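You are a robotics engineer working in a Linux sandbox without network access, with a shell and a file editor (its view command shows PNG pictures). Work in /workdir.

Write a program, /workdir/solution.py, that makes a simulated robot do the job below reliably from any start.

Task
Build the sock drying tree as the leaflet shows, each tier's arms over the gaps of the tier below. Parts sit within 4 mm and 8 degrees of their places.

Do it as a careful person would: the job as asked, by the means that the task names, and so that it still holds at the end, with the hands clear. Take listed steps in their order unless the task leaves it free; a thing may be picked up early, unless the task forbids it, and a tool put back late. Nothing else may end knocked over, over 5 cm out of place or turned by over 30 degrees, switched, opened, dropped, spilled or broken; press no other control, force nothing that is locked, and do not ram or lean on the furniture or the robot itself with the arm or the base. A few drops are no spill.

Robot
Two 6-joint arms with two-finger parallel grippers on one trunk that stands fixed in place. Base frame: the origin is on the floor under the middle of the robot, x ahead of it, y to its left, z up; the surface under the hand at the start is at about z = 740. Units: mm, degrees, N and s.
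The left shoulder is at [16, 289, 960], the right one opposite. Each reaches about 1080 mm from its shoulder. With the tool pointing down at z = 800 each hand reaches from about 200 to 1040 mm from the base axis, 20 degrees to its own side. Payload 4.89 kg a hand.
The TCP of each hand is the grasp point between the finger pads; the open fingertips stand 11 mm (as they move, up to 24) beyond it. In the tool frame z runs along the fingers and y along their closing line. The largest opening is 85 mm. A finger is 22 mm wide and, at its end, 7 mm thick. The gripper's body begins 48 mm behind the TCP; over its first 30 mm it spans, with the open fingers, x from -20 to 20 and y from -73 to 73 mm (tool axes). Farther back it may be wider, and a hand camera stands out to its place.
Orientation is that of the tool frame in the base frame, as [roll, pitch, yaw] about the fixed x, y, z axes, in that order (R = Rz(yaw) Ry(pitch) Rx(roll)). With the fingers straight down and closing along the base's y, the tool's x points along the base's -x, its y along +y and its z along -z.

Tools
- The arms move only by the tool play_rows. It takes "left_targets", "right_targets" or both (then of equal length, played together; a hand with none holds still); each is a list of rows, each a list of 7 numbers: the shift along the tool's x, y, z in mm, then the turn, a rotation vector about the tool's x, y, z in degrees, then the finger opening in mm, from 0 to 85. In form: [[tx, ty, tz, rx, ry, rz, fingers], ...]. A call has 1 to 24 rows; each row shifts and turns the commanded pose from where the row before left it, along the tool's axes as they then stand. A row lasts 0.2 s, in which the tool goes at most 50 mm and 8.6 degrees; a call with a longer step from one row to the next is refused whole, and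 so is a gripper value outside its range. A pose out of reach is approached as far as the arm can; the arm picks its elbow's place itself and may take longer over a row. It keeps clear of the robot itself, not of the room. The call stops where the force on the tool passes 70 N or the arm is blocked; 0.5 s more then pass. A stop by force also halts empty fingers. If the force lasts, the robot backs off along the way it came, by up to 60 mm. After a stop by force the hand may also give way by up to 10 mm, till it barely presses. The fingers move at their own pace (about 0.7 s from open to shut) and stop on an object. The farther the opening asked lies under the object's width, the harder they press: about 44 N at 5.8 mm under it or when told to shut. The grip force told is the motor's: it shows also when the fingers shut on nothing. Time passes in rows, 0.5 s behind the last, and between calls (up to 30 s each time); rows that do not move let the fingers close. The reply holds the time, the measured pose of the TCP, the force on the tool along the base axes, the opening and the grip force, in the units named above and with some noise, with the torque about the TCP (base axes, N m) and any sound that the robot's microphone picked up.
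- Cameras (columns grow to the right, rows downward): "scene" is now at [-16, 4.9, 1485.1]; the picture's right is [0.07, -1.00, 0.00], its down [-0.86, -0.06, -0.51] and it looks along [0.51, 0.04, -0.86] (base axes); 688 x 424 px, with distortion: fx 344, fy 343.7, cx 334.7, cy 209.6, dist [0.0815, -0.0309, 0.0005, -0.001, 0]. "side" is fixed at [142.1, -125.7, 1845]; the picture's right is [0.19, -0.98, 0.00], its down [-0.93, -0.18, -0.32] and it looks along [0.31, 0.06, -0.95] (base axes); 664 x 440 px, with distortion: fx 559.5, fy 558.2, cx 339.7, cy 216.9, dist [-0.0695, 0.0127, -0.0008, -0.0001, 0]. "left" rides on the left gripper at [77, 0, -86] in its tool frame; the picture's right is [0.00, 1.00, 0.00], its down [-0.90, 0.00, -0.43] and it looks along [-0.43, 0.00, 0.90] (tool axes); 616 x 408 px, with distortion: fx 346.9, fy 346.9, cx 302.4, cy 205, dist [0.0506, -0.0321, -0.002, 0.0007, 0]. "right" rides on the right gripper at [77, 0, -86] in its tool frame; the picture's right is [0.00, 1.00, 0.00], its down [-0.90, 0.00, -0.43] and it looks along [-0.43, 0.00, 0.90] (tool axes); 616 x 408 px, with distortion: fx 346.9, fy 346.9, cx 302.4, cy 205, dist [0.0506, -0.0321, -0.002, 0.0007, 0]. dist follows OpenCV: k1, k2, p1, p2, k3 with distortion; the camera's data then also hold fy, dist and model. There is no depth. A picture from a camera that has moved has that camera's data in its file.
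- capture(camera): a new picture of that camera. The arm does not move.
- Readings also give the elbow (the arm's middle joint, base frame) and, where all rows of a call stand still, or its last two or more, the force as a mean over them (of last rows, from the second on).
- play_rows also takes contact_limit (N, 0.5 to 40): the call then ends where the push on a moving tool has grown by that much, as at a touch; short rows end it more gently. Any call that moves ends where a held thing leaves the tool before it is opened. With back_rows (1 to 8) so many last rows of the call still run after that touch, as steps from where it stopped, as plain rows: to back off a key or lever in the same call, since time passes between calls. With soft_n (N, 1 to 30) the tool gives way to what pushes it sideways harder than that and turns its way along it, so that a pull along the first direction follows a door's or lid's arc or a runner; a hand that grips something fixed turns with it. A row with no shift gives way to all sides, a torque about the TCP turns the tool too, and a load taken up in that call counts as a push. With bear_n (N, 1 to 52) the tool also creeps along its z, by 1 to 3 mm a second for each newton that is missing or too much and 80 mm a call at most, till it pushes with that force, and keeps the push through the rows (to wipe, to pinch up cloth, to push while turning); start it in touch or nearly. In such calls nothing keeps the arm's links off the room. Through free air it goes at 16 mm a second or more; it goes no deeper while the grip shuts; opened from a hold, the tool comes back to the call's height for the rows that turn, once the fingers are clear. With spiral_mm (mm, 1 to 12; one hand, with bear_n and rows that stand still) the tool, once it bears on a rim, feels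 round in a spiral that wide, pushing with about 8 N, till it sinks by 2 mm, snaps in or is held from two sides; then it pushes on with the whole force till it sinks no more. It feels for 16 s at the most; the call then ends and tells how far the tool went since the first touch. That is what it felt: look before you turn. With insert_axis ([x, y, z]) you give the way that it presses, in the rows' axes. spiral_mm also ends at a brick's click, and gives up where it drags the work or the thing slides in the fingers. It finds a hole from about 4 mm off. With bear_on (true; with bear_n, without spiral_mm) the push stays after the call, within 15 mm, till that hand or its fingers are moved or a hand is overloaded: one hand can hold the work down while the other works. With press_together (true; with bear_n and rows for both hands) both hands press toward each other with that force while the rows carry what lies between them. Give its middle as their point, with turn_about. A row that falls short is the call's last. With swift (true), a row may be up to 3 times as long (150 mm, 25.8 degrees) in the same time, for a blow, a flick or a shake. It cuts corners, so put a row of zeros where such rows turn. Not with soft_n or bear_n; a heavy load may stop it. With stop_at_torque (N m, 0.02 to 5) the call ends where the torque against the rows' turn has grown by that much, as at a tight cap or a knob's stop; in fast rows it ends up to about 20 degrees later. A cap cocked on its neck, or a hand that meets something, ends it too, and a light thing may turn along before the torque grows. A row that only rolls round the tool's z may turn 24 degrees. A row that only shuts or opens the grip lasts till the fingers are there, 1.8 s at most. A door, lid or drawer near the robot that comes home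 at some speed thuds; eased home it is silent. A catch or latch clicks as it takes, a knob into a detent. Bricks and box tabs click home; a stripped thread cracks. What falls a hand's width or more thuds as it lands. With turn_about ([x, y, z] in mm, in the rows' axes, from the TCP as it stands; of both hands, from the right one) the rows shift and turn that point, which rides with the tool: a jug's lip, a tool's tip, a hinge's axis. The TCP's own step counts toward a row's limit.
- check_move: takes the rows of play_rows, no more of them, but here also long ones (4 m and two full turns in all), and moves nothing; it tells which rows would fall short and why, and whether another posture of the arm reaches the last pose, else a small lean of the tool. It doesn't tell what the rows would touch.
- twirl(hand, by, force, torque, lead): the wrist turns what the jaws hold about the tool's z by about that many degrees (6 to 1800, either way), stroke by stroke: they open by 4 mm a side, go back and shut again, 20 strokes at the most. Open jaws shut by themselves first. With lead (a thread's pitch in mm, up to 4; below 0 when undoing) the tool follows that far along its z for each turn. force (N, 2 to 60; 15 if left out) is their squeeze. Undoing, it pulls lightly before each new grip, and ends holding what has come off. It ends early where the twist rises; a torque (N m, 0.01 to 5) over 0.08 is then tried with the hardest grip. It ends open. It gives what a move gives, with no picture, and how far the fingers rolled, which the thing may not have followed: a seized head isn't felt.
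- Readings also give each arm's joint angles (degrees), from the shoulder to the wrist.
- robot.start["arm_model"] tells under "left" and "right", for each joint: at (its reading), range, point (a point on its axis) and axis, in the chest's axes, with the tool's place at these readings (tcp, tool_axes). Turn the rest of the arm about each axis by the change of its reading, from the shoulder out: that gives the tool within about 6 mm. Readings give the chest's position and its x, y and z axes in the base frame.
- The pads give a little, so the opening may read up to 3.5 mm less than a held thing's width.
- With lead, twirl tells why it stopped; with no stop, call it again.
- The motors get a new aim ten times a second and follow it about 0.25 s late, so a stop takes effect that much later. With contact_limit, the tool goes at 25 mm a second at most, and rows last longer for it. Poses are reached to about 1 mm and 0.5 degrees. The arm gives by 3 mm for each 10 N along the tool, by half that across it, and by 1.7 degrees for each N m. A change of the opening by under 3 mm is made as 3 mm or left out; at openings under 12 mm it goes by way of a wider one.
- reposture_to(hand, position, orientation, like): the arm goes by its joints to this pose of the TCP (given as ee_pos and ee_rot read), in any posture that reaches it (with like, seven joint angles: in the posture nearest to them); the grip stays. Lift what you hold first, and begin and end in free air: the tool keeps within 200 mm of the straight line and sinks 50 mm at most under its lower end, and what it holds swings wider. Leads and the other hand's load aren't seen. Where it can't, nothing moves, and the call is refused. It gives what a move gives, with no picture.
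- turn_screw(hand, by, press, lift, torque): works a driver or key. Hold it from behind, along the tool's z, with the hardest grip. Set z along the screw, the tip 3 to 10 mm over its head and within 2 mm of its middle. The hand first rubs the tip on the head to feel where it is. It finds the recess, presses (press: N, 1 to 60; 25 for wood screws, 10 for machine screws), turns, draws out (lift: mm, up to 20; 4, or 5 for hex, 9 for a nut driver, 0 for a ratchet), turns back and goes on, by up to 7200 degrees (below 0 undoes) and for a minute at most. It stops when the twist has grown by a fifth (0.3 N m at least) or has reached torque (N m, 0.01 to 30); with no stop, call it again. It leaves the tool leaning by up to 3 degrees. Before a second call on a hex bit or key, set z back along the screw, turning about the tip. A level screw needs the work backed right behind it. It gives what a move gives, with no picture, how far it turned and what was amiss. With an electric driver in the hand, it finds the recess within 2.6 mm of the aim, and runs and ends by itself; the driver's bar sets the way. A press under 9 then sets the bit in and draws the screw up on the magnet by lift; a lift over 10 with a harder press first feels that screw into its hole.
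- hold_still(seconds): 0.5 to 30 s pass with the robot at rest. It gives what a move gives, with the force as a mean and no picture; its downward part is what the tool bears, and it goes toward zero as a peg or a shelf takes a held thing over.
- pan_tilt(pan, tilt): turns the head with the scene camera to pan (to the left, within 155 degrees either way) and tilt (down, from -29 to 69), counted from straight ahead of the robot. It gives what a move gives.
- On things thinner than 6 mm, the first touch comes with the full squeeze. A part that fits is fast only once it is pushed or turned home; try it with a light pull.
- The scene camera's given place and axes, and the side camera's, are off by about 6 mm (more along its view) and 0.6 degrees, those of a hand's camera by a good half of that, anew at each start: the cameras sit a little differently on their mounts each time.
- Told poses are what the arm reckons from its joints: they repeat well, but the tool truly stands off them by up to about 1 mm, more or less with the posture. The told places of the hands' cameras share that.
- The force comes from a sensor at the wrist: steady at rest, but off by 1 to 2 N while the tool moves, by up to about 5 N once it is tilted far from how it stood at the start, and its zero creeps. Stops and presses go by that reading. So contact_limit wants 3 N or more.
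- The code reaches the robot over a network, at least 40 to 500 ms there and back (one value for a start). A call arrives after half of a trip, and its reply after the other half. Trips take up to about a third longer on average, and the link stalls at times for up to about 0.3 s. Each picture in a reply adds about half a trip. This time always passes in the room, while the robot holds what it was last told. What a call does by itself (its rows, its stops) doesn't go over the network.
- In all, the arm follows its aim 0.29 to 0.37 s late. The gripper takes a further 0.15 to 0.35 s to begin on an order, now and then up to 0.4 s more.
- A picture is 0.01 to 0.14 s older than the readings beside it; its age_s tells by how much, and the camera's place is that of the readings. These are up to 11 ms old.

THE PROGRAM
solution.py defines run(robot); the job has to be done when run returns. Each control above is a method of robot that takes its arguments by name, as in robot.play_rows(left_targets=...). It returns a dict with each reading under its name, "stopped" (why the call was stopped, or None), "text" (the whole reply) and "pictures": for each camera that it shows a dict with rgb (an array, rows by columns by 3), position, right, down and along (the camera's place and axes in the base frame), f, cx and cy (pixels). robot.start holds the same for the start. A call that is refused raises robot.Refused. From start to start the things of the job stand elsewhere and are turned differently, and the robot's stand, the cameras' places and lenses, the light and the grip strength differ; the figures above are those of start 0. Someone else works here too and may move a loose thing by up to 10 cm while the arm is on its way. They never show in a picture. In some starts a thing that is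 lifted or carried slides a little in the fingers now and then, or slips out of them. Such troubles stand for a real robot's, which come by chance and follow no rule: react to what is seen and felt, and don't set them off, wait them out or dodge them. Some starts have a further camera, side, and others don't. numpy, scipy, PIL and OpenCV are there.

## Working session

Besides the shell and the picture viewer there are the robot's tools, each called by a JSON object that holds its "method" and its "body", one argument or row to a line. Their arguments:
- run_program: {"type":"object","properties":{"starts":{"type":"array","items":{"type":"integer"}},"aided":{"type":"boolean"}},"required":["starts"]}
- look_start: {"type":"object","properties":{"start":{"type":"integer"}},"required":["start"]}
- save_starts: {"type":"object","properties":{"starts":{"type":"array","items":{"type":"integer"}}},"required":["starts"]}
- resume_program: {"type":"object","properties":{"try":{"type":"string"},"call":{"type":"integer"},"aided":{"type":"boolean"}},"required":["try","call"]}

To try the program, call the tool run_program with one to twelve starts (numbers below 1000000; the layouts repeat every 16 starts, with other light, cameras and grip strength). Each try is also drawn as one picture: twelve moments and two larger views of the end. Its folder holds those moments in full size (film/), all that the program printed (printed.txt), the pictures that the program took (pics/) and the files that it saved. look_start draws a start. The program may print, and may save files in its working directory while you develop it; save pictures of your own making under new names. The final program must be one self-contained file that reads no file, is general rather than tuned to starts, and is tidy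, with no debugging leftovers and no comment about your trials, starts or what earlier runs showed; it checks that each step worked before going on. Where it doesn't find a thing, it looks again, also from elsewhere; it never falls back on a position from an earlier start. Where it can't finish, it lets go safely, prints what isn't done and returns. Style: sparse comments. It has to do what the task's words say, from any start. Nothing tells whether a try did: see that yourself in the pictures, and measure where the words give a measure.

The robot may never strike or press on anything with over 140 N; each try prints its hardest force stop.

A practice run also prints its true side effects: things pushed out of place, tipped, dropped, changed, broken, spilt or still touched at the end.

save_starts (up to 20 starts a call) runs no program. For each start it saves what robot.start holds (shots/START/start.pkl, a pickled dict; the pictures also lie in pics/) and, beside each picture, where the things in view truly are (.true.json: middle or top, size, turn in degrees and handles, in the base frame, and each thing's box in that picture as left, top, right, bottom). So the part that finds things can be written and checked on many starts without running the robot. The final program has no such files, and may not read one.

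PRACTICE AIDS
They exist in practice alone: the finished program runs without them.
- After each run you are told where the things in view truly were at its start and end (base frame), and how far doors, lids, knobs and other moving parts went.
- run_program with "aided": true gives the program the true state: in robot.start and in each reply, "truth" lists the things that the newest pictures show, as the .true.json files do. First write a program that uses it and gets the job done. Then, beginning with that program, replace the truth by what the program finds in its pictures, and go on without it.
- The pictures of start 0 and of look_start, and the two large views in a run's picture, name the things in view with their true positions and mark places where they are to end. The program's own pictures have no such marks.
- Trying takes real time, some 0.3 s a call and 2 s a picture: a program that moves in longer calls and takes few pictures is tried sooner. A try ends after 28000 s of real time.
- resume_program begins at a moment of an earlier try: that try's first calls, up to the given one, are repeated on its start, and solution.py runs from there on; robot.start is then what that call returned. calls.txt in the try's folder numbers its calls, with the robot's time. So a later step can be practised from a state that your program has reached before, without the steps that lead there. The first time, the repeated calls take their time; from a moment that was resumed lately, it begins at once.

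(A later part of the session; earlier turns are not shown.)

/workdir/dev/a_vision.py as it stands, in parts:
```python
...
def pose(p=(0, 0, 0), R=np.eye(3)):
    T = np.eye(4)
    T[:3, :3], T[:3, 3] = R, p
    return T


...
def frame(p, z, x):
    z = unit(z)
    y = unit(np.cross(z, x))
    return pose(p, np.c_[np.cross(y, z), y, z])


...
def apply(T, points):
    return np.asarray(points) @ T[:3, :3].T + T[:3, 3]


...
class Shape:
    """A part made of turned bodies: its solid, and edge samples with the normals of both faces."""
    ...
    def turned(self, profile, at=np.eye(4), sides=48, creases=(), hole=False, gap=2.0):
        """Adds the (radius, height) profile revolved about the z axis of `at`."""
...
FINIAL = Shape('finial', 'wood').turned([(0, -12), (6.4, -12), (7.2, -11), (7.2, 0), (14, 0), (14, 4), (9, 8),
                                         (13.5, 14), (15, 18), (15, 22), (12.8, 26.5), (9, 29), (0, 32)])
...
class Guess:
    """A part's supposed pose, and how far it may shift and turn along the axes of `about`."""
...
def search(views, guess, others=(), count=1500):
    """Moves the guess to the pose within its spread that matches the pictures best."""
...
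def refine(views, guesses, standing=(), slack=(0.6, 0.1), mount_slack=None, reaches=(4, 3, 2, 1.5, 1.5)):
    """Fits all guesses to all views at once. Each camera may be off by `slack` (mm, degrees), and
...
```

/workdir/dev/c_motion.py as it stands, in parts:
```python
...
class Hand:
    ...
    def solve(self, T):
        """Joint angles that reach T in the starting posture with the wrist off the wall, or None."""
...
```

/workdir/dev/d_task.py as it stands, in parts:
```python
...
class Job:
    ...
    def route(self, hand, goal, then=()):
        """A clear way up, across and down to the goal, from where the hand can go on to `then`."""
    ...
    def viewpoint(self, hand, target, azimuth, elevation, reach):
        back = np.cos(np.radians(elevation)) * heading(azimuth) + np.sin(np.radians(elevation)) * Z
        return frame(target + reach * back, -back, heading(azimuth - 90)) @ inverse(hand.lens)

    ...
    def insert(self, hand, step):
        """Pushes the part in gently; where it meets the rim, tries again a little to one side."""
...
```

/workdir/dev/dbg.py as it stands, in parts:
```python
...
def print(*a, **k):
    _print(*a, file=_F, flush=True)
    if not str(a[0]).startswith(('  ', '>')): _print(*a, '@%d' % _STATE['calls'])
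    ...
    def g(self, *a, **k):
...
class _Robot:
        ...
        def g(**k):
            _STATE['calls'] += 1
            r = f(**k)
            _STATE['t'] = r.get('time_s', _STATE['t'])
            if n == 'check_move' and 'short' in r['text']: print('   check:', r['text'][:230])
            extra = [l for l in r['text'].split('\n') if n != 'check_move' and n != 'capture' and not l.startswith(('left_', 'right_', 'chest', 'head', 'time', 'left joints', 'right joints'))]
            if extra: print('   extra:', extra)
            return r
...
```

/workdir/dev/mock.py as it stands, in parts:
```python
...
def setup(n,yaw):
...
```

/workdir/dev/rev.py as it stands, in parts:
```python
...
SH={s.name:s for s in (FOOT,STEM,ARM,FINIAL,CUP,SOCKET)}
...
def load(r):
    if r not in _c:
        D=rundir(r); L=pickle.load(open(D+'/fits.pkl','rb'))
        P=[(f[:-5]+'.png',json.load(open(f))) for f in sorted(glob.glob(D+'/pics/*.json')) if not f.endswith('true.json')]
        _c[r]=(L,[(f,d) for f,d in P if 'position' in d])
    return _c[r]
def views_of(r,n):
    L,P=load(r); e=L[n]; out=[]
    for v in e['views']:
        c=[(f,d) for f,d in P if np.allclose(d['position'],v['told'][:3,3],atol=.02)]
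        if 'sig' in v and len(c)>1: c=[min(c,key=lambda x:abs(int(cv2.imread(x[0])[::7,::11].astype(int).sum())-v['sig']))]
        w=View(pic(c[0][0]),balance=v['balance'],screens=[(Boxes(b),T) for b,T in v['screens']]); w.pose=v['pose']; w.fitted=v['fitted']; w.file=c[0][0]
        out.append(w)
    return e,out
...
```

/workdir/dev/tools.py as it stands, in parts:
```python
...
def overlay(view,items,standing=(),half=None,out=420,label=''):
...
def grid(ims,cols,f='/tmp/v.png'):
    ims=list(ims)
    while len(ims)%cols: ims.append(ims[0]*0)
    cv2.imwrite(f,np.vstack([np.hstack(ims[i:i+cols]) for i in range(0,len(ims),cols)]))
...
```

```bash
cd /workdir/dev; grep -n "add finial" ../runs/014_start6/log.txt | head -2; sed -n "$(grep -n 'add finial' ../runs/014_start6/log.txt | head -1 | cut -d: -f1),+62p" ../runs/014_start6/log.txt | cut -c1-170 | grep -v "fit_loose finial 0.[0-4]"; grep -c "stopped in" ../runs/014_*/log.txt
```

```text
547:> add finial/. t=694 call=309 cpu=142
> add finial/. t=694 call=309 cpu=142
> find finial t=694 call=309 cpu=142
   play l 19  [ 470.4  319.9 1031.1] e [ 0.4 -0.1  1.2] 0.2 F [-0.2  0.1  0.8] w 85.3 
   play r 14  [ 470.9 -320.1 1029.8] e [ 0.9 -0.1 -0.1] 0.2 F [-0.1 -0.4 -0.5] w 27.5 
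> inspect finial . t=706 call=314 cpu=142
   play l 8  [392.7 449.1 981.5] e [-0.  -0.3  0.6] 0.2 F [-0.6  0.9  0.2] w 85.3 
   play l 19  [436.8 485.6 960.5] e [0.5 0.1 0.8] 0.4 F [-0.5 -0.2  0.8] w 85.3 
   fit#291 fit_loose finial 0.64/131 [328.5, 474.6, 759.6] d[2.7, 6.6, 2.3, 0.4, 0.4, -2.8] 
   play l 19  [331.6 474.3 845.2] e [ 1.3 -0.1  0.5] 0.1 F [-1.   0.5  0.5] w 44.3 
> watch right finial/. . t=744 call=322 cpu=166
   play r 17  [ 420.4  -88.7 1058.2] e [ 0.3  0.1 -0.1] 0.3 F [0.6 0.  0.6] w 84.8 
> pick left finial . . t=750 call=324 cpu=166
../runs/014_start0/log.txt:0
../runs/014_start1/log.txt:0
../runs/014_start10/log.txt:0
../runs/014_start13/log.txt:0
../runs/014_start15/log.txt:2
../runs/014_start6/log.txt:2
```

```bash
cd /workdir/dev; sed -n "547,+90p" ../runs/014_start6/log.txt | cut -c1-150 | awk 'NR>7 && NR<14 || NR>55' | head -44; grep -h "stopped in" ../runs/014_*/log.txt | grep play | cut -c1-140; grep -h "fit_loose finial" ../runs/014_start{0,1,10,13,15}/log.txt | awk '{split($4,a,"/"); if (a[1]>0.5) print}' | cut -c1-100
```

```text
   fit#291 fit_loose finial 0.64/131 [328.5, 474.6, 759.6] d[2.7, 6.6, 2.3, 0.4, 0.4, -2.8] 
   fit#292 fit_loose finial 0.35/168 [315.5, 469.5, 757.9] d[3.1, 5.1, 5.4, 1.0, -2.6, 12.4] 
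   fit#293 fit_loose finial 0.33/169 [316.7, 466.1, 758.7] d[4.0, 2.4, 4.2, -2.2, 1.4, -6.7] 
   fit#294 fit_loose finial 0.37/168 [319.0, 464.6, 758.0] d[2.8, 6.3, 4.6, 2.2, 0.1, -9.3] 
   fit#295 fit_loose finial 0.34/164 [325.4, 461.8, 751.2] d[3.3, 6.3, -3.4, -2.2, -0.1, -11.3] 
   fit#296 fit_loose finial 0.36/163 [334.2, 464.3, 750.4] d[-0.2, 6.0, 0.7, 10.4, 6.5, 5.7] 
   fit#339 fit_loose finial 0.39/192 [351.8, 368.3, 747.1] d[-1.0, -5.3, -10.8, 7.3, -4.2, 4.7] 
   fit#340 fit_loose finial 0.38/179 [343.7, 373.0, 755.3] d[2.4, -3.7, -0.0, 2.6, -1.7, 16.7] 
   fit#341 fit_loose finial 0.34/145 [339.8, 370.1, 752.5] d[3.5, -2.6, -0.2, -3.9, -5.3, 12.8] 
   fit#342 fit_loose finial 0.31/143 [340.1, 368.9, 750.6] d[2.3, -4.3, -3.4, -0.8, 0.2, -12.7] 
   play l 19  [331.6 474.3 845.2] e [ 1.3 -0.1  0.5] 0.1 F [-1.   0.5  0.5] w 44.3 
> watch right finial/. . t=744 call=322 cpu=166
   play r 17  [ 420.4  -88.7 1058.2] e [ 0.3  0.1 -0.1] 0.3 F [0.6 0.  0.6] w 84.8 
> pick left finial . . t=750 call=324 cpu=166
   fit#343 pick finial 0.54/67 [328.1, 473.3, 757.0] d[-0.5, -1.2, 0.0, -0.2, -0.1, -0.0] 
  !! pick the finial is not where it was
  !! add the finial is not where it was
Setback: the finial is not where it was.
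> recover t=750 call=325 cpu=166
> locate_tree right t=753 call=327 cpu=166
   play l 11  [ 470.1  320.  1030.6] e [0.1 0.  0.7] 0.3 F [-0.4  0.   1.1] w 44.3 
   play r 17  [ 470.5 -320.4 1029.5] e [ 0.5 -0.4 -0.4] 0.2 F [-0.   0.1 -0.8] w 84.8 
> find_foot right . t=761 call=332 cpu=166
  !! find_foot the right hand has no clear way
  !! locate_tree the right hand has no clear way
  !! recover the right hand has no clear way
Setback: the right hand has no clear way.
> recover t=761 call=332 cpu=166
> locate_tree right t=764 call=334 cpu=166
> find_foot right . t=764 call=335 cpu=167
  !! find_foot the right hand has no clear way
  !! locate_tree the right hand has no clear way
  !! recover the right hand has no clear way
Setback: the right hand has no clear way.
> recover t=764 call=335 cpu=167
> locate_tree right t=768 call=337 cpu=167
> find_foot right . t=768 call=338 cpu=167
  !! find_foot the right hand has no clear way
  !! locate_tree the right hand has no clear way
  !! recover the right hand has no clear way
Setback: the right hand has no clear way.
> recover t=768 call=338 cpu=167
   play r 24 {'contact_limit': 6} [579.9 -27.5 987.4] e [ -3.1 -13.9  15.5] 0.3 F [-1.1 -1.7  1.6] w 11.9 stopped in row 12 (right hand): th
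   play r 24 {'contact_limit': 6} [404.2  20.1 849.4] e [-0.6 -0.2  0.4] 0.5 F [-0.3 -0.6  1. ] w 12.0 stopped in row 24 (right hand): the f
   fit#242 fit_loose finial 0.74/146 [277.4, 339.6, 757.8] d[1.2, 3.5, -0.8, 0.0, 0.0, -0.4] 
   fit#255 fit_loose finial 0.51/168 [296.4, 240.7, 755.3] d[-2.0, 2.9, -1.5, 1.1, 1.2, -1.5] 
   fit#245 fit_loose finial 0.69/134 [315.6, 396.4, 758.4] d[-6.5, 2.8, 1.7, -0.9, -0.2, 1.4] 
   fit#252 fit_loose finial 0.52/173 [327.5, 397.7, 766.2] d[-8.2, -1.6, 13.4, -0.0, 1.3, 14.7] 
   fit#296 fit_loose finial 0.68/137 [363.1, 406.8, 759.1] d[1.3, 0.8, 0.9, 0.3, 0.3, -1.5] 
   fit#242 fit_loose finial 0.67/140 [387.3, 304.9, 758.2] d[-1.0, 7.1, -1.5, -0.8, 0.5, 0.8] 
   fit#267 fit_loose finial 0.63/129 [547.8, 423.4, 759.9] d[-4.4, 1.6, 2.3, -0.2, -0.7, 2.6] 
```

```bash
cd /workdir/dev; N=$(grep "pick finial" ../runs/014_start6/log.txt | head -1 | sed 's/.*fit#\([0-9]*\).*/\1/'); S=400 C=3 python3 rev.py 14/6 291 $N
```

```text
(no output)
```

View /tmp/v.png

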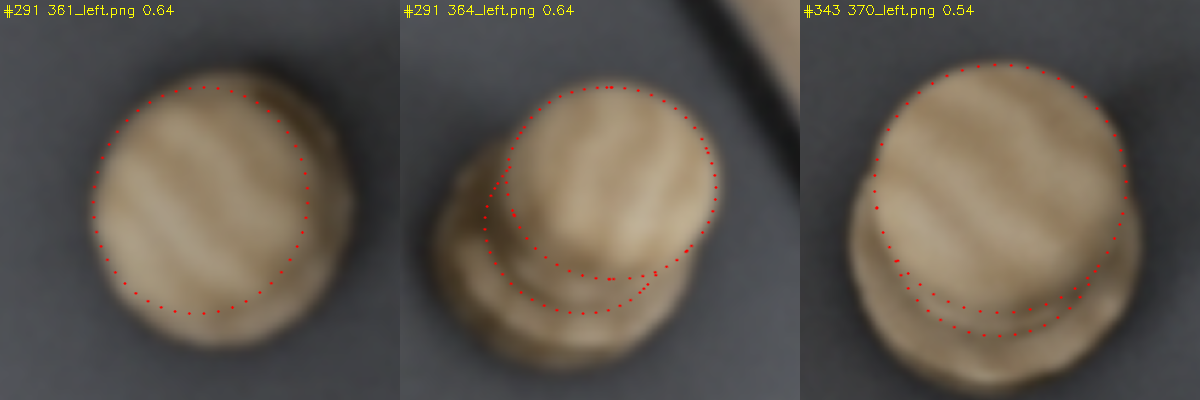

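```bash
cd /workdir/dev; grep -h "fit_at_tree finial\|pick finial" ../runs/014_start{0,1,10,13,15}/log.txt | cut -c1-100; N=$(grep "fit_at_tree finial" ../runs/014_start13/log.txt | tail -1 | sed 's/.*fit#\([0-9]*\).*/\1/'); M=$(grep "fit_at_tree finial" ../runs/014_start13/log.txt | head -1 | sed 's/.*fit#\([0-9]*\).*/\1/'); cat > /tmp/a.py <<E
import sys; sys.path.insert(0,'/workdir/dev')
from rev import *
ims=[]
for r,n,h in (('14/13',$N,None),('14/13',$M,None),('14/0',255,None)):
    e,V=views_of(r,n); g=e['guesses'][0]
    for v in V: ims.append(overlay(v,[(FINIAL,g['pose'])],[(SH[n],T) for n,T in e['standing']],out=400,label='%d %.2f'%(n,g['fit'])))
grid(ims,3)
E
python3 /tmp/a.py
```

```text
   fit#281 pick finial 0.79/74 [278.6, 339.2, 758.2] d[1.4, -0.3, -0.1, 0.1, 0.3, 0.1] 
   fit#284 fit_at_tree finial 0.62/107 [411.4, 2.8, 986.5] d[0.9, 0.1, -0.5, -0.3, 0.6, -0.1] | stem
   fit#285 fit_at_tree finial 0.65/112 [411.3, 2.7, 986.3] d[1.8, -0.1, -0.0, -0.6, -1.8, -0.1] | st
   fit#287 fit_at_tree finial 0.79/144 [412.5, 1.4, 956.9] d[-0.1, -0.0, 0.3, -0.2, -0.2, -0.0] | st
   fit#288 fit_at_tree finial 0.78/144 [412.5, 1.4, 956.9] d[-0.1, -0.0, 0.3, -0.1, -0.1, -0.0] | st
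   fit#284 pick finial 0.69/74 [316.0, 395.8, 756.6] d[0.7, -0.9, -0.0, 0.1, 0.4, 0.0] 
   fit#287 fit_at_tree finial 0.64/106 [342.6, -5.1, 987.5] d[1.9, 0.5, -2.0, 0.7, -0.7, 0.2] | stem
   fit#288 fit_at_tree finial 0.41/105 [343.3, -5.1, 987.2] d[4.7, 0.2, -0.7, -0.2, -11.4, -0.1] | s
   fit#290 fit_at_tree finial 0.76/148 [344.5, -5.6, 957.1] d[-0.0, 0.1, 0.3, -0.7, -1.0, -0.0] | st
   fit#291 fit_at_tree finial 0.77/148 [344.5, -5.6, 957.0] d[-0.0, 0.1, 0.2, -0.7, -1.0, -0.1] | st
   fit#348 pick finial 0.68/74 [363.3, 406.6, 758.2] d[0.1, -0.1, 0.1, -0.1, 0.2, -0.0] 
   fit#351 fit_at_tree finial 0.60/102 [486.0, 34.1, 985.0] d[-0.3, -0.4, -0.5, -0.7, -0.3, 0.0] | s
   fit#352 fit_at_tree finial 0.60/102 [486.0, 34.1, 985.0] d[-0.3, -0.4, -0.4, -0.7, -0.3, 0.0] | s
   fit#354 fit_at_tree finial 0.67/153 [485.3, 34.7, 956.3] d[-0.1, 0.1, 0.1, 0.3, 0.0, -0.1] | stem
   fit#355 fit_at_tree finial 0.68/153 [485.3, 34.6, 956.3] d[-0.1, 0.1, 0.2, 0.3, 0.1, -0.0] | stem
   fit#281 pick finial 0.62/77 [388.4, 304.3, 757.5] d[0.9, -0.9, -0.0, -0.1, -0.2, -0.0] 
   fit#284 fit_at_tree finial 0.61/116 [452.4, -34.0, 983.9] d[0.9, -0.1, -0.1, 0.3, -0.3, 0.0] | st
   fit#285 fit_at_tree finial 0.60/116 [452.4, -34.0, 983.9] d[0.9, -0.1, -0.1, 0.3, -0.2, -0.0] | s
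   fit#287 fit_at_tree finial 0.74/155 [452.9, -33.9, 956.3] d[-0.0, 0.0, -0.1, 0.5, 0.4, -0.1] | st
   fit#288 fit_at_tree finial 0.72/155 [452.9, -33.9, 956.3] d[-0.0, 0.1, -0.1, 0.5, 0.3, -0.1] | st
   fit#319 pick finial 0.60/73 [547.3, 422.6, 757.8] d[-0.2, -0.9, 0.2, -0.0, 0.1, -0.0] 
   fit#322 fit_at_tree finial 0.59/110 [600.7, 48.5, 986.8] d[2.0, -0.0, -0.8, -0.4, -2.7, -0.0] | s
   fit#323 fit_at_tree finial 0.60/108 [600.7, 48.5, 986.8] d[2.1, 0.1, -0.9, -0.1, -2.9, -0.0] | st
   fit#325 fit_at_tree finial 0.63/146 [602.9, 47.1, 956.7] d[0.2, -0.0, 0.1, -0.5, -0.7, -0.0] | st
   fit#326 fit_at_tree finial 0.63/146 [602.9, 47.1, 956.7] d[0.2, -0.0, 0.1, -0.5, -0.7, -0.0] | st
```

View /tmp/v.png

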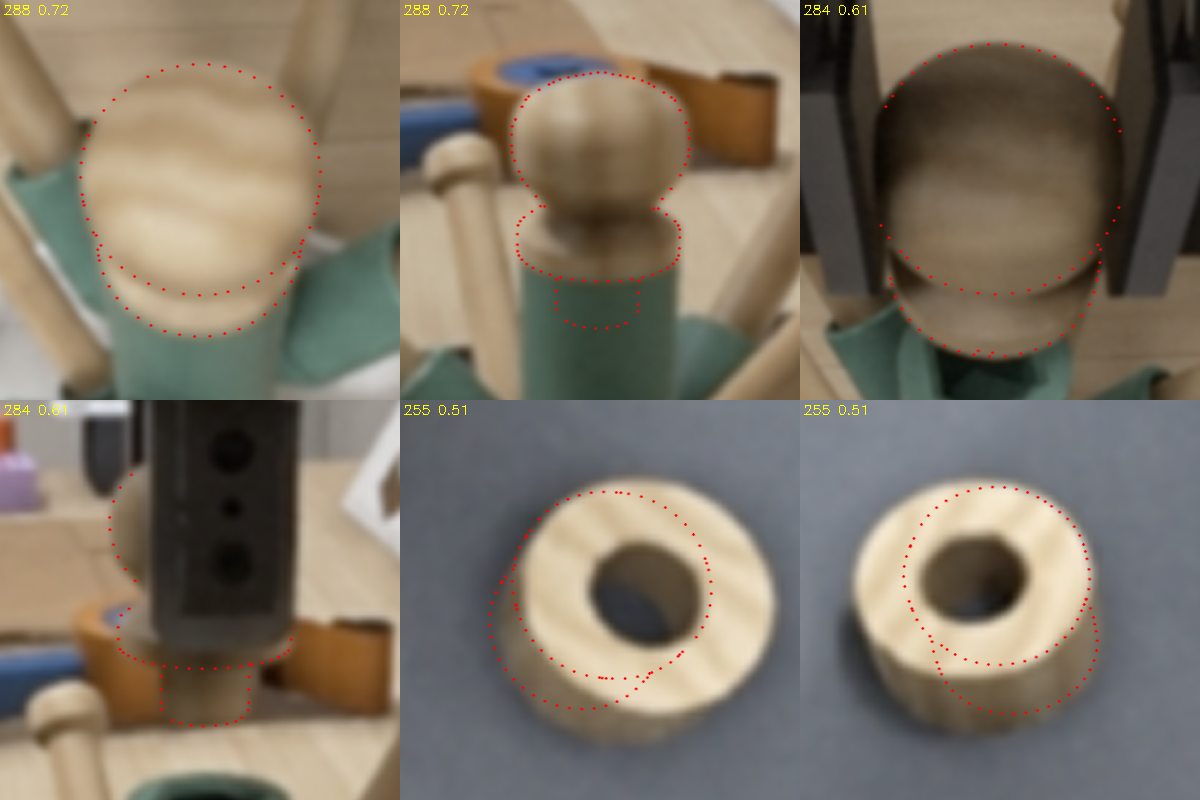

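```bash
cd /workdir/dev; cat > /tmp/a.py <<'E'
import sys; sys.path.insert(0,'/workdir/dev')
from rev import *
P=[(0, 0), (14, 0), (14, 4), (9, 8),(13.5, 14), (15, 18), (15, 22), (12.8, 26.5), (9, 29), (0, 32)]
for r in ['14/%d'%s for s in (0,1,6,10,13,15)]:
    L,_=load(r); ns=[n for n,e in enumerate(L) if e['who']=='fit_loose' and e['guesses'][0]['name']=='finial' and e['guesses'][0]['prior'][2,2]>.99]
    e,V=views_of(r,ns[0]); s=r
    for n in ns:
        T=L[n]['guesses'][0]['prior']; s+=' | %.2f'%L[n]['guesses'][0]['fit']
        for rad in (18,19):
            C=Shape('finial','wood').turned(P).turned([(rad,-12),(rad,0),(0,0)])
            mid=apply(T,20*Z); g=Guess(C,T,(5,5,5,1.5,1.5,12),frame(mid,V[0].eye-mid,X)); search(V,g,(),600); refine(V,[g])
            s+=' %.2f/%.1f'%(g.fit,g.pose[2,3])
    print(s)
E
python3 /tmp/a.py
```

```text
14/0 | 0.43 0.46/755.5 0.42/755.6 | 0.74 0.69/757.9 0.78/757.6 | 0.51 0.37/753.1 0.45/751.2 | 0.47 0.40/753.8 0.37/756.8
14/1 | 0.48 0.41/755.7 0.42/753.8 | 0.69 0.69/758.9 0.74/757.3 | 0.43 0.38/742.3 0.34/748.0 | 0.36 0.40/749.3 0.33/745.7
14/6 | 0.64 0.62/758.3 0.68/757.4 | 0.44 0.38/756.4 0.37/756.8 | 0.42 0.34/745.6 0.38/747.9 | 0.44 0.37/752.4 0.42/750.9
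14/10 | 0.46 0.22/758.9 0.23/758.9 | 0.33 0.33/750.4 0.29/755.2 | 0.36 0.34/753.7 0.33/748.0 | 0.68 0.60/760.7 0.74/758.9 | 0.50 0.38/750.6 0.36/752.0 | 0.38 0.33/744.8 0.31/745.0 | 0.34 0.49/754.1 0.43/754.0
14/13 | 0.37 0.33/755.9 0.38/754.8 | 0.67 0.65/758.3 0.75/758.1 | 0.41 0.37/744.7 0.30/755.3 | 0.42 0.33/754.7 0.32/755.1
14/15 | 0.63 0.59/759.2 0.66/759.5 | 0.47 0.38/756.2 0.40/756.3 | 0.41 0.38/743.7 0.32/744.1 | 0.46 0.38/751.3 0.38/750.9
```

```bash
cd /workdir/dev; cat > /tmp/a.py <<'E'
import sys; sys.path.insert(0,'/workdir/dev')
from mock import *
job=setup(6,0); hand=job.right
for h in (0,100,150,217):
  for aside in (0,60,-60):
    for el in (72,89):
        T=job.viewpoint(hand,job.tree[0][1][:3,3]+h*Z,180+aside,el,270); print(h,aside,el,T[:3,3],T[:3,2],hand.solve(T),job.route(hand,T) is not None)
E
python3 /tmp/a.py | tail -13; grep check: ../runs/014_start6/log.txt | head -3
```

```text
100 -60 89 [ 460.9   40.4 1035.2] [-0.2  0.4 -0.9] [ 26.4  13.   94.3 105.6  65.5  86.2] True
150 0 72 [ 428.3   65.2 1086.8] [-0.1  0.  -1. ] [38.2 16.9 77.4 88.4 85.3 38.1] True
150 0 89 [ 476.2   65.2 1085.2] [-0.4  0.  -0.9] [32.3 29.7 58.5 67.2 77.1 30. ] True
150 60 72 [ 438.3   49.5 1086.8] [-0.1 -0.1 -1. ] [ 39.4  17.7  76.   86.7  92.6 -20.4] True
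150 60 89 [ 462.2   90.9 1085.2] [-0.2 -0.4 -0.9] [ 42.6  37.1  46.1  59.7  97.1 -15.8] True
150 -60 72 [ 437.    81.8 1086.8] [-0.1  0.1 -1. ] [37.8 15.2 81.5 97.7 82.5 98. ] True
150 -60 89 [ 460.9   40.4 1085.2] [-0.2  0.4 -0.9] [26.4 11.4 88.7 98.5 65.5 86.2] True
217 0 72 [ 428.3   65.2 1153.8] [-0.1  0.  -1. ] [38.2 17.  67.5 78.6 85.3 38.1] True
217 0 89 [ 476.2   65.2 1152.2] [-0.4  0.  -0.9] [32.3 31.1 46.5 56.5 77.1 30. ] True
217 60 72 [ 438.3   49.5 1153.8] [-0.1 -0.1 -1. ] [ 39.4  17.9  66.   76.8  92.6 -20.4] True
217 60 89 [ 462.2   90.9 1152.2] [-0.2 -0.4 -0.9] [ 42.6  40.4  30.4  47.3  97.1 -15.8] True
217 -60 72 [ 437.    81.8 1153.8] [-0.1  0.1 -1. ] [37.8 14.9 72.  88.  82.5 98. ] True
217 -60 89 [ 460.9   40.4 1152.2] [-0.2  0.4 -0.9] [26.4 10.5 79.9 88.8 65.5 86.2] True
```

```bash
cd /workdir/dev; ls; wc -l a_vision.py b_find.py c_motion.py d_task.py dbg.py; cat build.sh; cat a_vision.py
```

```text
a_vision.py
a_vision.v1
a_vision.v2
b2.py
b3.py
b_find.py
bench.py
build.sh
c_motion.py
d_task.py
d_task.v2
dbg.py
e1.py
e2.py
e3.py
e4.py
e5.py
geo.py
lib0.py
lib1.py
mock.py
rev.py
show.py
sim.py
t1.py
t2.py
t3.py
t4.py
t5.py
t6.py
tools.py
x1.py
  416 a_vision.py
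  126 b_find.py
  161 c_motion.py
  667 d_task.py
   80 dbg.py
 1450 total
#!/bin/bash
# build.sh [final] [extra file]
cd /workdir/dev
cat a_vision.py b_find.py c_motion.py d_task.py > ../solution.py
if [ "$1" != final ]; then
  echo "_TRACED='prepare calibrate find_foot find inspect pick watch carry insert let_go lay_back confirm add recover locate_tree'" >> ../solution.py
  cat dbg.py $1 >> ../solution.py
fi
python3 -c "import ast;ast.parse(open('/workdir/solution.py').read())"
"""Builds the sock drying tree: foot, three stems with three arms each, finial.

Parts are located by fitting edge models to pictures of the hand cameras. Poses are 4x4 matrices
in the base frame; units are mm, degrees and N.
"""
from copy import copy

import cv2
import numpy as np
from scipy.spatial.transform import Rotation

X, Y, Z = np.eye(3)
RANDOM = np.random.default_rng(0)


# ---------------------------------------------------------------- geometry

def unit(v):
    v = np.asarray(v, float)
    return v / (np.linalg.norm(v, axis=-1, keepdims=True) + 1e-12)


def pose(p=(0, 0, 0), R=np.eye(3)):
    T = np.eye(4)
    T[:3, :3], T[:3, 3] = R, p
    return T


def rotation(vector):
    return Rotation.from_rotvec(vector, degrees=True).as_matrix()


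def rotvec(R):
    return Rotation.from_matrix(R).as_rotvec(degrees=True)


def turn(axis, angle):
    return pose(R=rotation(np.asarray(axis, float) * angle))


def frame(p, z, x):
    z = unit(z)
    y = unit(np.cross(z, x))
    return pose(p, np.c_[np.cross(y, z), y, z])


def inverse(T):
    return pose(-T[:3, :3].T @ T[:3, 3], T[:3, :3].T)


def apply(T, points):
    return np.asarray(points) @ T[:3, :3].T + T[:3, 3]


def heading(angle):
    return np.array([np.cos(np.radians(angle)), np.sin(np.radians(angle)), 0.0])


def bearing(v):
    return np.degrees(np.arctan2(v[1], v[0]))


def wrap(angle, period=360.0):
    return (angle + period / 2) % period - period / 2


def angle_between(a, b):
    return np.degrees(np.arccos(np.clip(unit(a) @ unit(b), -1, 1)))


def distance(A, B):
    return np.linalg.norm(A[:3, 3] - B[:3, 3])


def nudged(T, step, about):
    """T after a shift and turn (6 numbers) given in the frame `about`."""
    return about @ pose(step[:3], rotation(step[3:])) @ inverse(about) @ T


# ---------------------------------------------------------------- shapes

class Shape:
    """A part made of turned bodies: its solid, and edge samples with the normals of both faces."""

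    def __init__(self, name, tint):
        self.name, self.tint = name, tint
        self.bodies = []
        self.edges = np.zeros((0, 4, 3))
        self.crease = np.zeros(0, bool)
        self.solid = np.zeros(0, bool)
        self.size = 0.0

    def turned(self, profile, at=np.eye(4), sides=48, creases=(), hole=False, gap=2.0):
        """Adds the (radius, height) profile revolved about the z axis of `at`."""
        profile = np.array(profile, float)
        run = np.diff(profile, axis=0)
        normal = unit(np.c_[run[:, 1], -run[:, 0]])
        pitch = 360 / sides
        stretch = 1 / np.cos(np.radians(pitch / 2))
        rows = []
        for j, (r, h) in enumerate(profile[:-1]):
            def face(i, angle):
                return normal[i, 0] * heading(angle) + normal[i, 1] * Z

            if j and r and run[j - 1, 0] * run[j, 1] > run[j - 1, 1] * run[j, 0]:
                count = max(12, int(2 * np.pi * r / gap))
                for angle in (np.arange(count) + 0.5) * 360 / count:
                    flat = angle - wrap(angle, pitch) if sides < 12 else angle
                    point = r / np.cos(np.radians(angle - flat)) * heading(angle) + h * Z
                    rows.append(([point, heading(flat + 90), face(j - 1, flat), face(j, flat)], j in creases))
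            count = int(np.linalg.norm(run[j]) / gap) if run[j, 1] and not hole else 0
            for angle in np.arange(sides) * pitch:
                out = stretch * heading(angle + pitch / 2)
                for s in (np.arange(count) + 0.5) / max(count, 1):
                    point = (r + s * run[j, 0]) * out + (h + s * run[j, 1]) * Z
                    along = unit(run[j, 0] * out + run[j, 1] * Z)
                    rows.append(([point, along, face(j, angle), face(j, angle + pitch)], False))
        edges = np.array([row[0] for row in rows]) @ at[:3, :3].T
        edges[:, 0] += at[:3, 3]
        self.edges = np.concatenate([self.edges, edges])
        self.size = np.linalg.norm(self.edges[:, 0], axis=1).max() + 3
        self.crease = np.r_[self.crease, [row[1] for row in rows]]
        self.solid = np.r_[self.solid, [not hole] * len(rows)]
        if not hole:
            wall = profile[profile[:, 0] > 0]
            self.bodies.append((inverse(at), np.maximum.accumulate(wall[:, 1]), wall[:, 0]))
        return self

    def without(self, low, high):
        """The same part with no edge samples between these heights."""
        rest = copy(self)
        keep = (self.edges[:, 0, 2] < low) | (self.edges[:, 0, 2] > high)
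        rest.edges, rest.crease, rest.solid = self.edges[keep], self.crease[keep], self.solid[keep]
        return rest

    def contains(self, points, margin=0.0):
        inside = np.zeros(points.shape[:-1], bool)
        for local, heights, radii in self.bodies:
            q = apply(local, points)
            r = np.hypot(q[..., 0], q[..., 1]) - margin
            near = (r < radii.max()) & (q[..., 2] > heights[0] - margin) & (q[..., 2] < heights[-1] + margin)
            inside[near] |= r[near] < np.interp(q[..., 2][near], heights, radii)
        return inside


class Boxes:
    def __init__(self, boxes):
        self.boxes = np.array(boxes, float)
        self.size = np.linalg.norm(abs(self.boxes).max(1), axis=1).max()

    def contains(self, points, margin=0.0):
        inside = np.zeros(points.shape[:-1], bool)
        for low, high in self.boxes:
            inside |= ((points > low - margin) & (points < high + margin)).all(-1)
        return inside

    def corners(self):
        return self.surface(1e3)

    def surface(self, gap=4.0):
        points = []
        for low, high in self.boxes:
            axes = [np.linspace(a, b, int((b - a) / gap) + 2) for a, b in zip(low, high)]
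            grid = np.stack(np.meshgrid(*axes), -1).reshape(-1, 3)
            points.append(grid[((grid == low) | (grid == high)).any(1)])
        return np.concatenate(points)


def fingertip(opening):
    """How far the fingertips stand beyond the TCP."""
    return np.interp(opening, [0, 15, 30, 45, 60, 75, 85], [24.4, 24.3, 23.5, 21.8, 19, 14.8, 11])


def gripper(opening):
    half, tip = opening / 2, fingertip(opening)
    boxes = [[(-20, -45, -80), (20, 45, -46)], [(-38, -38, -190), (38, 38, -76)],
             [(-60, -20, -108), (-36, 20, -66)], [(36, -16, -116), (100, 16, -88)]]
    for low, high in [[(-8, half, tip - 3), (8, half + 7, tip)],
                      [(-11, half, tip - 38), (11, half + 7, tip - 3)],
                      [(-8, half + 7, tip - 45), (8, half + 12, tip - 6)],
                      [(-15, half + 3, tip - 58), (15, half + 30, tip - 38)],
                      [(-19, 0, -70), (19, min(half + 50, 73), tip - 58)]]:
        boxes += [[low, high], [(low[0], -high[1], low[2]), (high[0], -low[1], high[2])]]
    return Boxes(boxes)


# A part's origin is the point that meets the mouth of its socket; z points out of the socket.
# The foot's origin is the mouth of its hub. x is normal to a flat of the hexagon.
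HUB_HEIGHT = 36.0
STEM_PITCH = 60.0
TUBES = [turn(Z, 120 * k) @ pose((36, 0, 31)) @ turn(Y, 45) for k in range(3)]
HEX_MOUTH = [(12, 0), (9.15, 0), (7.55, -1.6), (7.55, -6)]

FOOT = (Shape('foot', 'white')
        .turned([(20, -16), (20, 0), (0, 0)], creases=(1,), gap=3.0)
        .turned([(87, -36), (92, -18), (0, -18)], gap=4.0)
        .turned(HEX_MOUTH, sides=6, creases=(2,), hole=True, gap=1.0))

SOCKET = Shape('socket', 'white').turned(HEX_MOUTH, sides=6, creases=(2,), hole=True, gap=0.7)

STEM = (Shape('stem', 'green')
        .turned([(0, 0), (14, 0), (14, STEM_PITCH), (0, STEM_PITCH)], creases=(2,))
        .turned([(0, -18), (6.3, -18), (7.2, -17), (7.2, 0), (0, 0)], sides=6)
        .turned(HEX_MOUTH, pose(STEM_PITCH * Z), sides=6, creases=(2,), hole=True, gap=1.5))
for tube in TUBES:
    STEM.turned([(9.5, -32), (9.5, 0), (0, 0)], tube, creases=(1,))
    STEM.turned([(9, 0), (7.7, 0), (6.25, -1.4), (6.25, -6)], tube, creases=(2,), hole=True)

ARM = Shape('arm', 'wood').turned([(0, -24), (5.2, -24), (6, -23.2), (6, 94), (9, 97.5), (9, 103),
                                   (6, 106.5), (0, 108)])
ARM_ENDS = ARM.without(-10, 92)
FINIAL = Shape('finial', 'wood').turned([(0, -12), (6.4, -12), (7.2, -11), (7.2, 0), (14, 0), (14, 4), (9, 8),
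                                         (13.5, 14), (15, 18), (15, 22), (12.8, 26.5), (9, 29), (0, 32)])
LEAFLET = Boxes([[(-30, -225, 0), (200, 225, 120)], [(15, -225, 120), (200, 225, 275)]])
CUP = Shape('cup', 'wood').turned([(18, -12), (18, 0), (0, 0)])


# ---------------------------------------------------------------- pictures

def ramp(value, low, high):
    return np.clip((value - low) / (high - low), 0, 1)


def sample(image, uv):
    flat = uv.reshape(-1, 2).astype(np.float32)
    padded = np.concatenate([flat, np.zeros((-len(flat) % 512, 2), np.float32)]).reshape(-1, 512, 2)
    values = cv2.remap(image, padded, None, cv2.INTER_LINEAR, borderMode=cv2.BORDER_REPLICATE)
    return values.reshape((-1,) + image.shape[2:])[:len(flat)].reshape(uv.shape[:-1] + image.shape[2:])


class View:
    """One picture with its camera's pose and the things that may stand in front of the parts."""

    def __init__(self, picture, mount=np.eye(4), balance=(1, 1, 1), screens=()):
        self.told = frame(picture['position'], picture['along'], picture['right'])
        self.pose = self.told @ mount
        self.focal = np.array([picture['f'], picture.get('fy', picture['f'])])
        self.centre = np.array([picture['cx'], picture['cy']])
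        self.dist = np.array(picture.get('dist', np.zeros(5)), float)
        self.screens = list(screens)
        self.rgb = cv2.GaussianBlur(picture['rgb'].astype(np.float32), (0, 0), 0.7) * np.float32(balance)
        self.size = np.array(self.rgb.shape[1::-1])
        self.level = np.log(self.rgb + 25)
        self.vivid = self.rgb + 3 * cv2.GaussianBlur(self.rgb - self.rgb.mean(2, keepdims=True), (0, 0), 0.5)
        r, g, b = cv2.split(cv2.GaussianBlur(self.rgb, (0, 0), 0.8) + 4)
        self.tints = {
            'green': ramp((g - r) / g, 0.10, 0.22) * ramp((g - b) / g, 0.0, 0.08),
            'wood': ramp((r - b) / r, 0.14, 0.28) * ramp((r - g) / r, -0.02, 0.04) * ramp(r, 25, 50),
            'white': ramp(b / r, 0.72, 0.85) * ramp(b, 70, 110)}

    @property
    def eye(self):
        return self.pose[:3, 3]

    def pixels(self, points):
        q = (points - self.eye) @ self.pose[:3, :3]
        x, y = (np.clip(q[..., i] / np.maximum(q[..., 2], 1), -1.7, 1.7) for i in (0, 1))
        k1, k2, p1, p2, k3 = self.dist
        r2 = np.minimum(x * x + y * y, 2.5)
        k = 1 + r2 * (k1 + r2 * (k2 + r2 * k3))
        return self.centre + self.focal * np.stack([x * k + 2 * p1 * x * y + p2 * (r2 + 2 * x * x),
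                                                    y * k + p1 * (r2 + 2 * y * y) + 2 * p2 * x * y], -1)

    def shows(self, uv, border=4):
        return ((uv > border) & (uv < self.size - 1 - border)).all(-1)

    def outline(self, shape, T, others=()):
        """Visible edge points, their outward normals in the picture, and which are silhouettes."""
        edges = shape.edges
        to_eye = apply(inverse(T), self.eye) - edges[:, 0]
        a, b = ((edges[:, i] * to_eye).sum(1) > 0 for i in (2, 3))
        keep = (a != b) | (a & b & shape.crease)
        edges, rim = edges[keep] @ T[:3, :3].T, ((a != b) & shape.solid)[keep]
        points = edges[:, 0] + T[:3, 3]
        uv = self.pixels(points)
        reach = unit(self.eye - points)[:, None] * np.geomspace(3, 260, 70)[:, None]
        before, behind = points[:, None] + reach, points[:, None] - reach
        before = np.where(((before - self.eye) @ self.pose[:3, 2] > 30)[..., None], before, before[:, :1])
        seen = self.shows(uv) & ~shape.contains(apply(inverse(T), before), -0.4).any(1)
        for other, at in [*others, *self.screens]:
            margin = 1.0 if isinstance(other, Boxes) else -0.2
            seen[seen] = ~other.contains(apply(inverse(at), before[seen]), margin).any(1)
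            if other is shape is ARM:
                seen[seen] = ~other.contains(apply(inverse(at), behind[seen]), 2.5).any(1)
        along = self.pixels(points + edges[:, 1]) - uv
        length = np.linalg.norm(along, axis=1)
        normals = unit(along)[:, ::-1] * (1, -1)
        normals *= np.sign(((self.pixels(points + edges[:, 2] + edges[:, 3]) - uv) * normals).sum(1) + 1e-9)[:, None]
        seen &= length > 0.3 * self.focal[0] / np.linalg.norm(points - self.eye, axis=1)
        return points[seen], normals[seen], rim[seen]

    def nearest_edges(self, uv, normals, reach):
        """Offset to the strongest edge along each normal, and a 0..1 measure of its strength."""
        steps = np.arange(-reach - 0.5, reach + 0.51, 0.5)
        line = uv[:, None] + steps[:, None] * normals[:, None]
        side = (normals[:, ::-1] * (1, -1))[:, None]
        colour = sum(sample(self.vivid, line + k * side) for k in (-1, 0, 1)) / 3
        slope = np.linalg.norm(colour[:, 2:] - colour[:, :-2], axis=2)
        steps = steps[1:-1]
        peaks = (slope[:, 1:-1] >= slope[:, :-2]) & (slope[:, 1:-1] > slope[:, 2:])
        best = (slope[:, 1:-1] * peaks / (1 + (steps[1:-1] / reach * 1.5) ** 2)).argmax(1) + 1
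        rows = np.arange(len(uv))
        before, top, after = (slope[rows, best + k] for k in (-1, 0, 1))
        offset = steps[best] + 0.25 * np.clip((after - before) / (2 * top - before - after + 1e-6), -1, 1)
        relative = top / (colour[rows, best + 1].mean(1) + 40)
        return offset, peaks.any(1) * relative ** 2 / (relative ** 2 + 0.06 ** 2)

    def likeness(self, tint, uv, normals, rim, width):
        """How much each pixel looks like an edge of a part of that tint, from 0 to 1."""
        inner, outer = uv - width * normals, uv + width * normals
        contrast = np.linalg.norm(sample(self.level, inner) - sample(self.level, outer), axis=-1)
        a, b = sample(self.tints[tint], inner), sample(self.tints[tint], outer)
        return np.where(rim, a * (1 - 0.3 * b), np.maximum(a, b)) * contrast / (contrast + 0.15) * self.shows(uv)


class Guess:
    """A part's supposed pose, and how far it may shift and turn along the axes of `about`."""

    def __init__(self, shape, T, spread, about=None):
        self.shape, self.pose, self.spread = shape, T, np.array(spread, float)
        self.about = pose(T[:3, 3]) if about is None else about
        self.prior = T
        self.fit = 0.0
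        self.support = 0

    def drift(self):
        D = inverse(self.about) @ self.pose @ inverse(self.prior) @ self.about
        return np.r_[D[:3, 3], rotvec(D[:3, :3])]

    def pivot(self):
        return pose(apply(self.pose @ inverse(self.prior), self.about[:3, 3]), self.about[:3, :3])


def in_front(guess, guesses, standing):
    return [(g.shape, g.pose) for g in guesses if g is not guess] + list(standing)


def search(views, guess, others=(), count=1500):
    """Moves the guess to the pose within its spread that matches the pictures best."""
    steps, spread = np.zeros((1, 6)), guess.spread.copy()
    about, start = guess.pivot(), guess.pose
    for width in (3.0, 2.2, 1.6, 1.1, 0.8):
        lead = nudged(start, steps[0], about)
        trials = steps[RANDOM.integers(len(steps), size=count)] + RANDOM.normal(size=(count, 6)) * spread
        trials[:len(steps)] = steps
        turns = rotation(trials[:, 3:]) @ rotation(steps[0, 3:]).T
        score, total = np.zeros(count), 1e-6
        for view in views:
            points, normals, rim = view.outline(guess.shape, lead, others)
            if len(points) < 5:
                continue
            some = np.unique(np.linspace(0, len(points) - 1, 130).astype(int))
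            local = apply(inverse(about), points[some]) - steps[0, :3]
            moved = apply(about, local @ turns.transpose(0, 2, 1) + trials[:, None, :3])
            pixels = max(1.3, width * view.focal[0] / np.linalg.norm(points.mean(0) - view.eye))
            score += len(points) * view.likeness(guess.shape.tint, view.pixels(moved), normals[some], rim[some],
                                                 pixels).mean(1)
            total += len(points)
        score = score / total - 0.003 * ((trials / guess.spread) ** 2).sum(1)
        steps = trials[np.argsort(-score)[:25]]
        spread *= 0.45
    guess.pose = nudged(start, steps[0], about)
    return guess


def twist_rows(gradient, points, about):
    R = about[:3, :3]
    return np.c_[gradient @ R, np.radians(np.cross(points - about[:3, 3], gradient)) @ R]


def refine(views, guesses, standing=(), slack=(0.6, 0.1), mount_slack=None, reaches=(4, 3, 2, 1.5, 1.5)):
    """Fits all guesses to all views at once. Each camera may be off by `slack` (mm, degrees), and
    all of them together by `mount_slack`, whose share is returned. Shading makes a round part look
    slimmer, so each silhouette may also swell or shrink by some pixels."""
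    pairs = [(i, j) for i in range(len(guesses)) for j in range(len(views))]
    spreads = np.concatenate([g.spread for g in guesses] + [np.repeat(slack, 3)] * len(views)
                             + [np.repeat(mount_slack or (1e-3, 1e-3), 3), np.full(len(pairs), 0.7)])
    offsets, swells = np.zeros((len(views) + 1, 6)), np.zeros(len(pairs))
    origins = [view.pose for view in views]
    for reach in reaches:
        blocks, misses, weights, owners = [np.zeros((0, len(spreads)))], [[]], [[]], [[]]
        for k, (i, j) in enumerate(pairs):
            guess, view = guesses[i], views[j]
            points, normals, rim = view.outline(guess.shape, guess.pose, in_front(guess, guesses, standing))
            if len(points) < 5:
                continue
            uv = view.pixels(points)
            miss, strength = view.nearest_edges(uv + swells[k] * rim[:, None] * normals, normals, reach)
            gradient = np.stack([((view.pixels(points + 0.1 * e) - uv) * normals).sum(1) / 0.1 for e in np.eye(3)], 1)
            block = np.zeros((len(points), len(guesses) + len(offsets), 6))
            block[:, i] = twist_rows(gradient, points, guess.pivot())
            block[:, len(guesses) + j] = block[:, -1] = -twist_rows(gradient, points, view.pose)
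            blocks.append(np.c_[block.reshape(len(points), -1), np.outer(rim, np.eye(len(pairs))[k])])
            misses.append(miss)
            weights.append(strength)
            owners.append([i] * len(points))
        J, miss, strength, owner = (np.concatenate(a) for a in (blocks, misses, weights, owners))
        state = np.concatenate([g.drift() for g in guesses] + [offsets.ravel(), swells])
        step = np.zeros(len(spreads))
        for scale in reach * np.array([0.6, 0.45, 0.35, 0.3]):
            w = strength / (1 + ((miss - J @ step) / scale) ** 2) ** 2 / 0.6 ** 2
            step = np.linalg.solve(J.T @ (J * w[:, None]) + np.diag(spreads ** -2.0),
                                   J.T @ (w * miss) - state / spreads ** 2)
        agrees = (abs(miss - J @ step) < 0.8) * strength
        swells += step[-len(pairs):]
        step = step[:-len(pairs)].reshape(-1, 6)
        for i, guess in enumerate(guesses):
            guess.pose = nudged(guess.pose, step[i], guess.pivot())
            guess.support = int((owner == i).sum())
            guess.fit = agrees[owner == i].sum() / max(guess.support, 20)
        offsets += step[len(guesses):]
        for view, origin, offset in zip(views, origins, offsets[:-1] + offsets[-1]):
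            view.pose = origin @ pose(offset[:3], rotation(offset[3:]))
    for view, origin in zip(views, origins):
        view.fitted, view.pose = view.pose, origin
    return pose(offsets[-1, :3], rotation(offsets[-1, 3:]))
```

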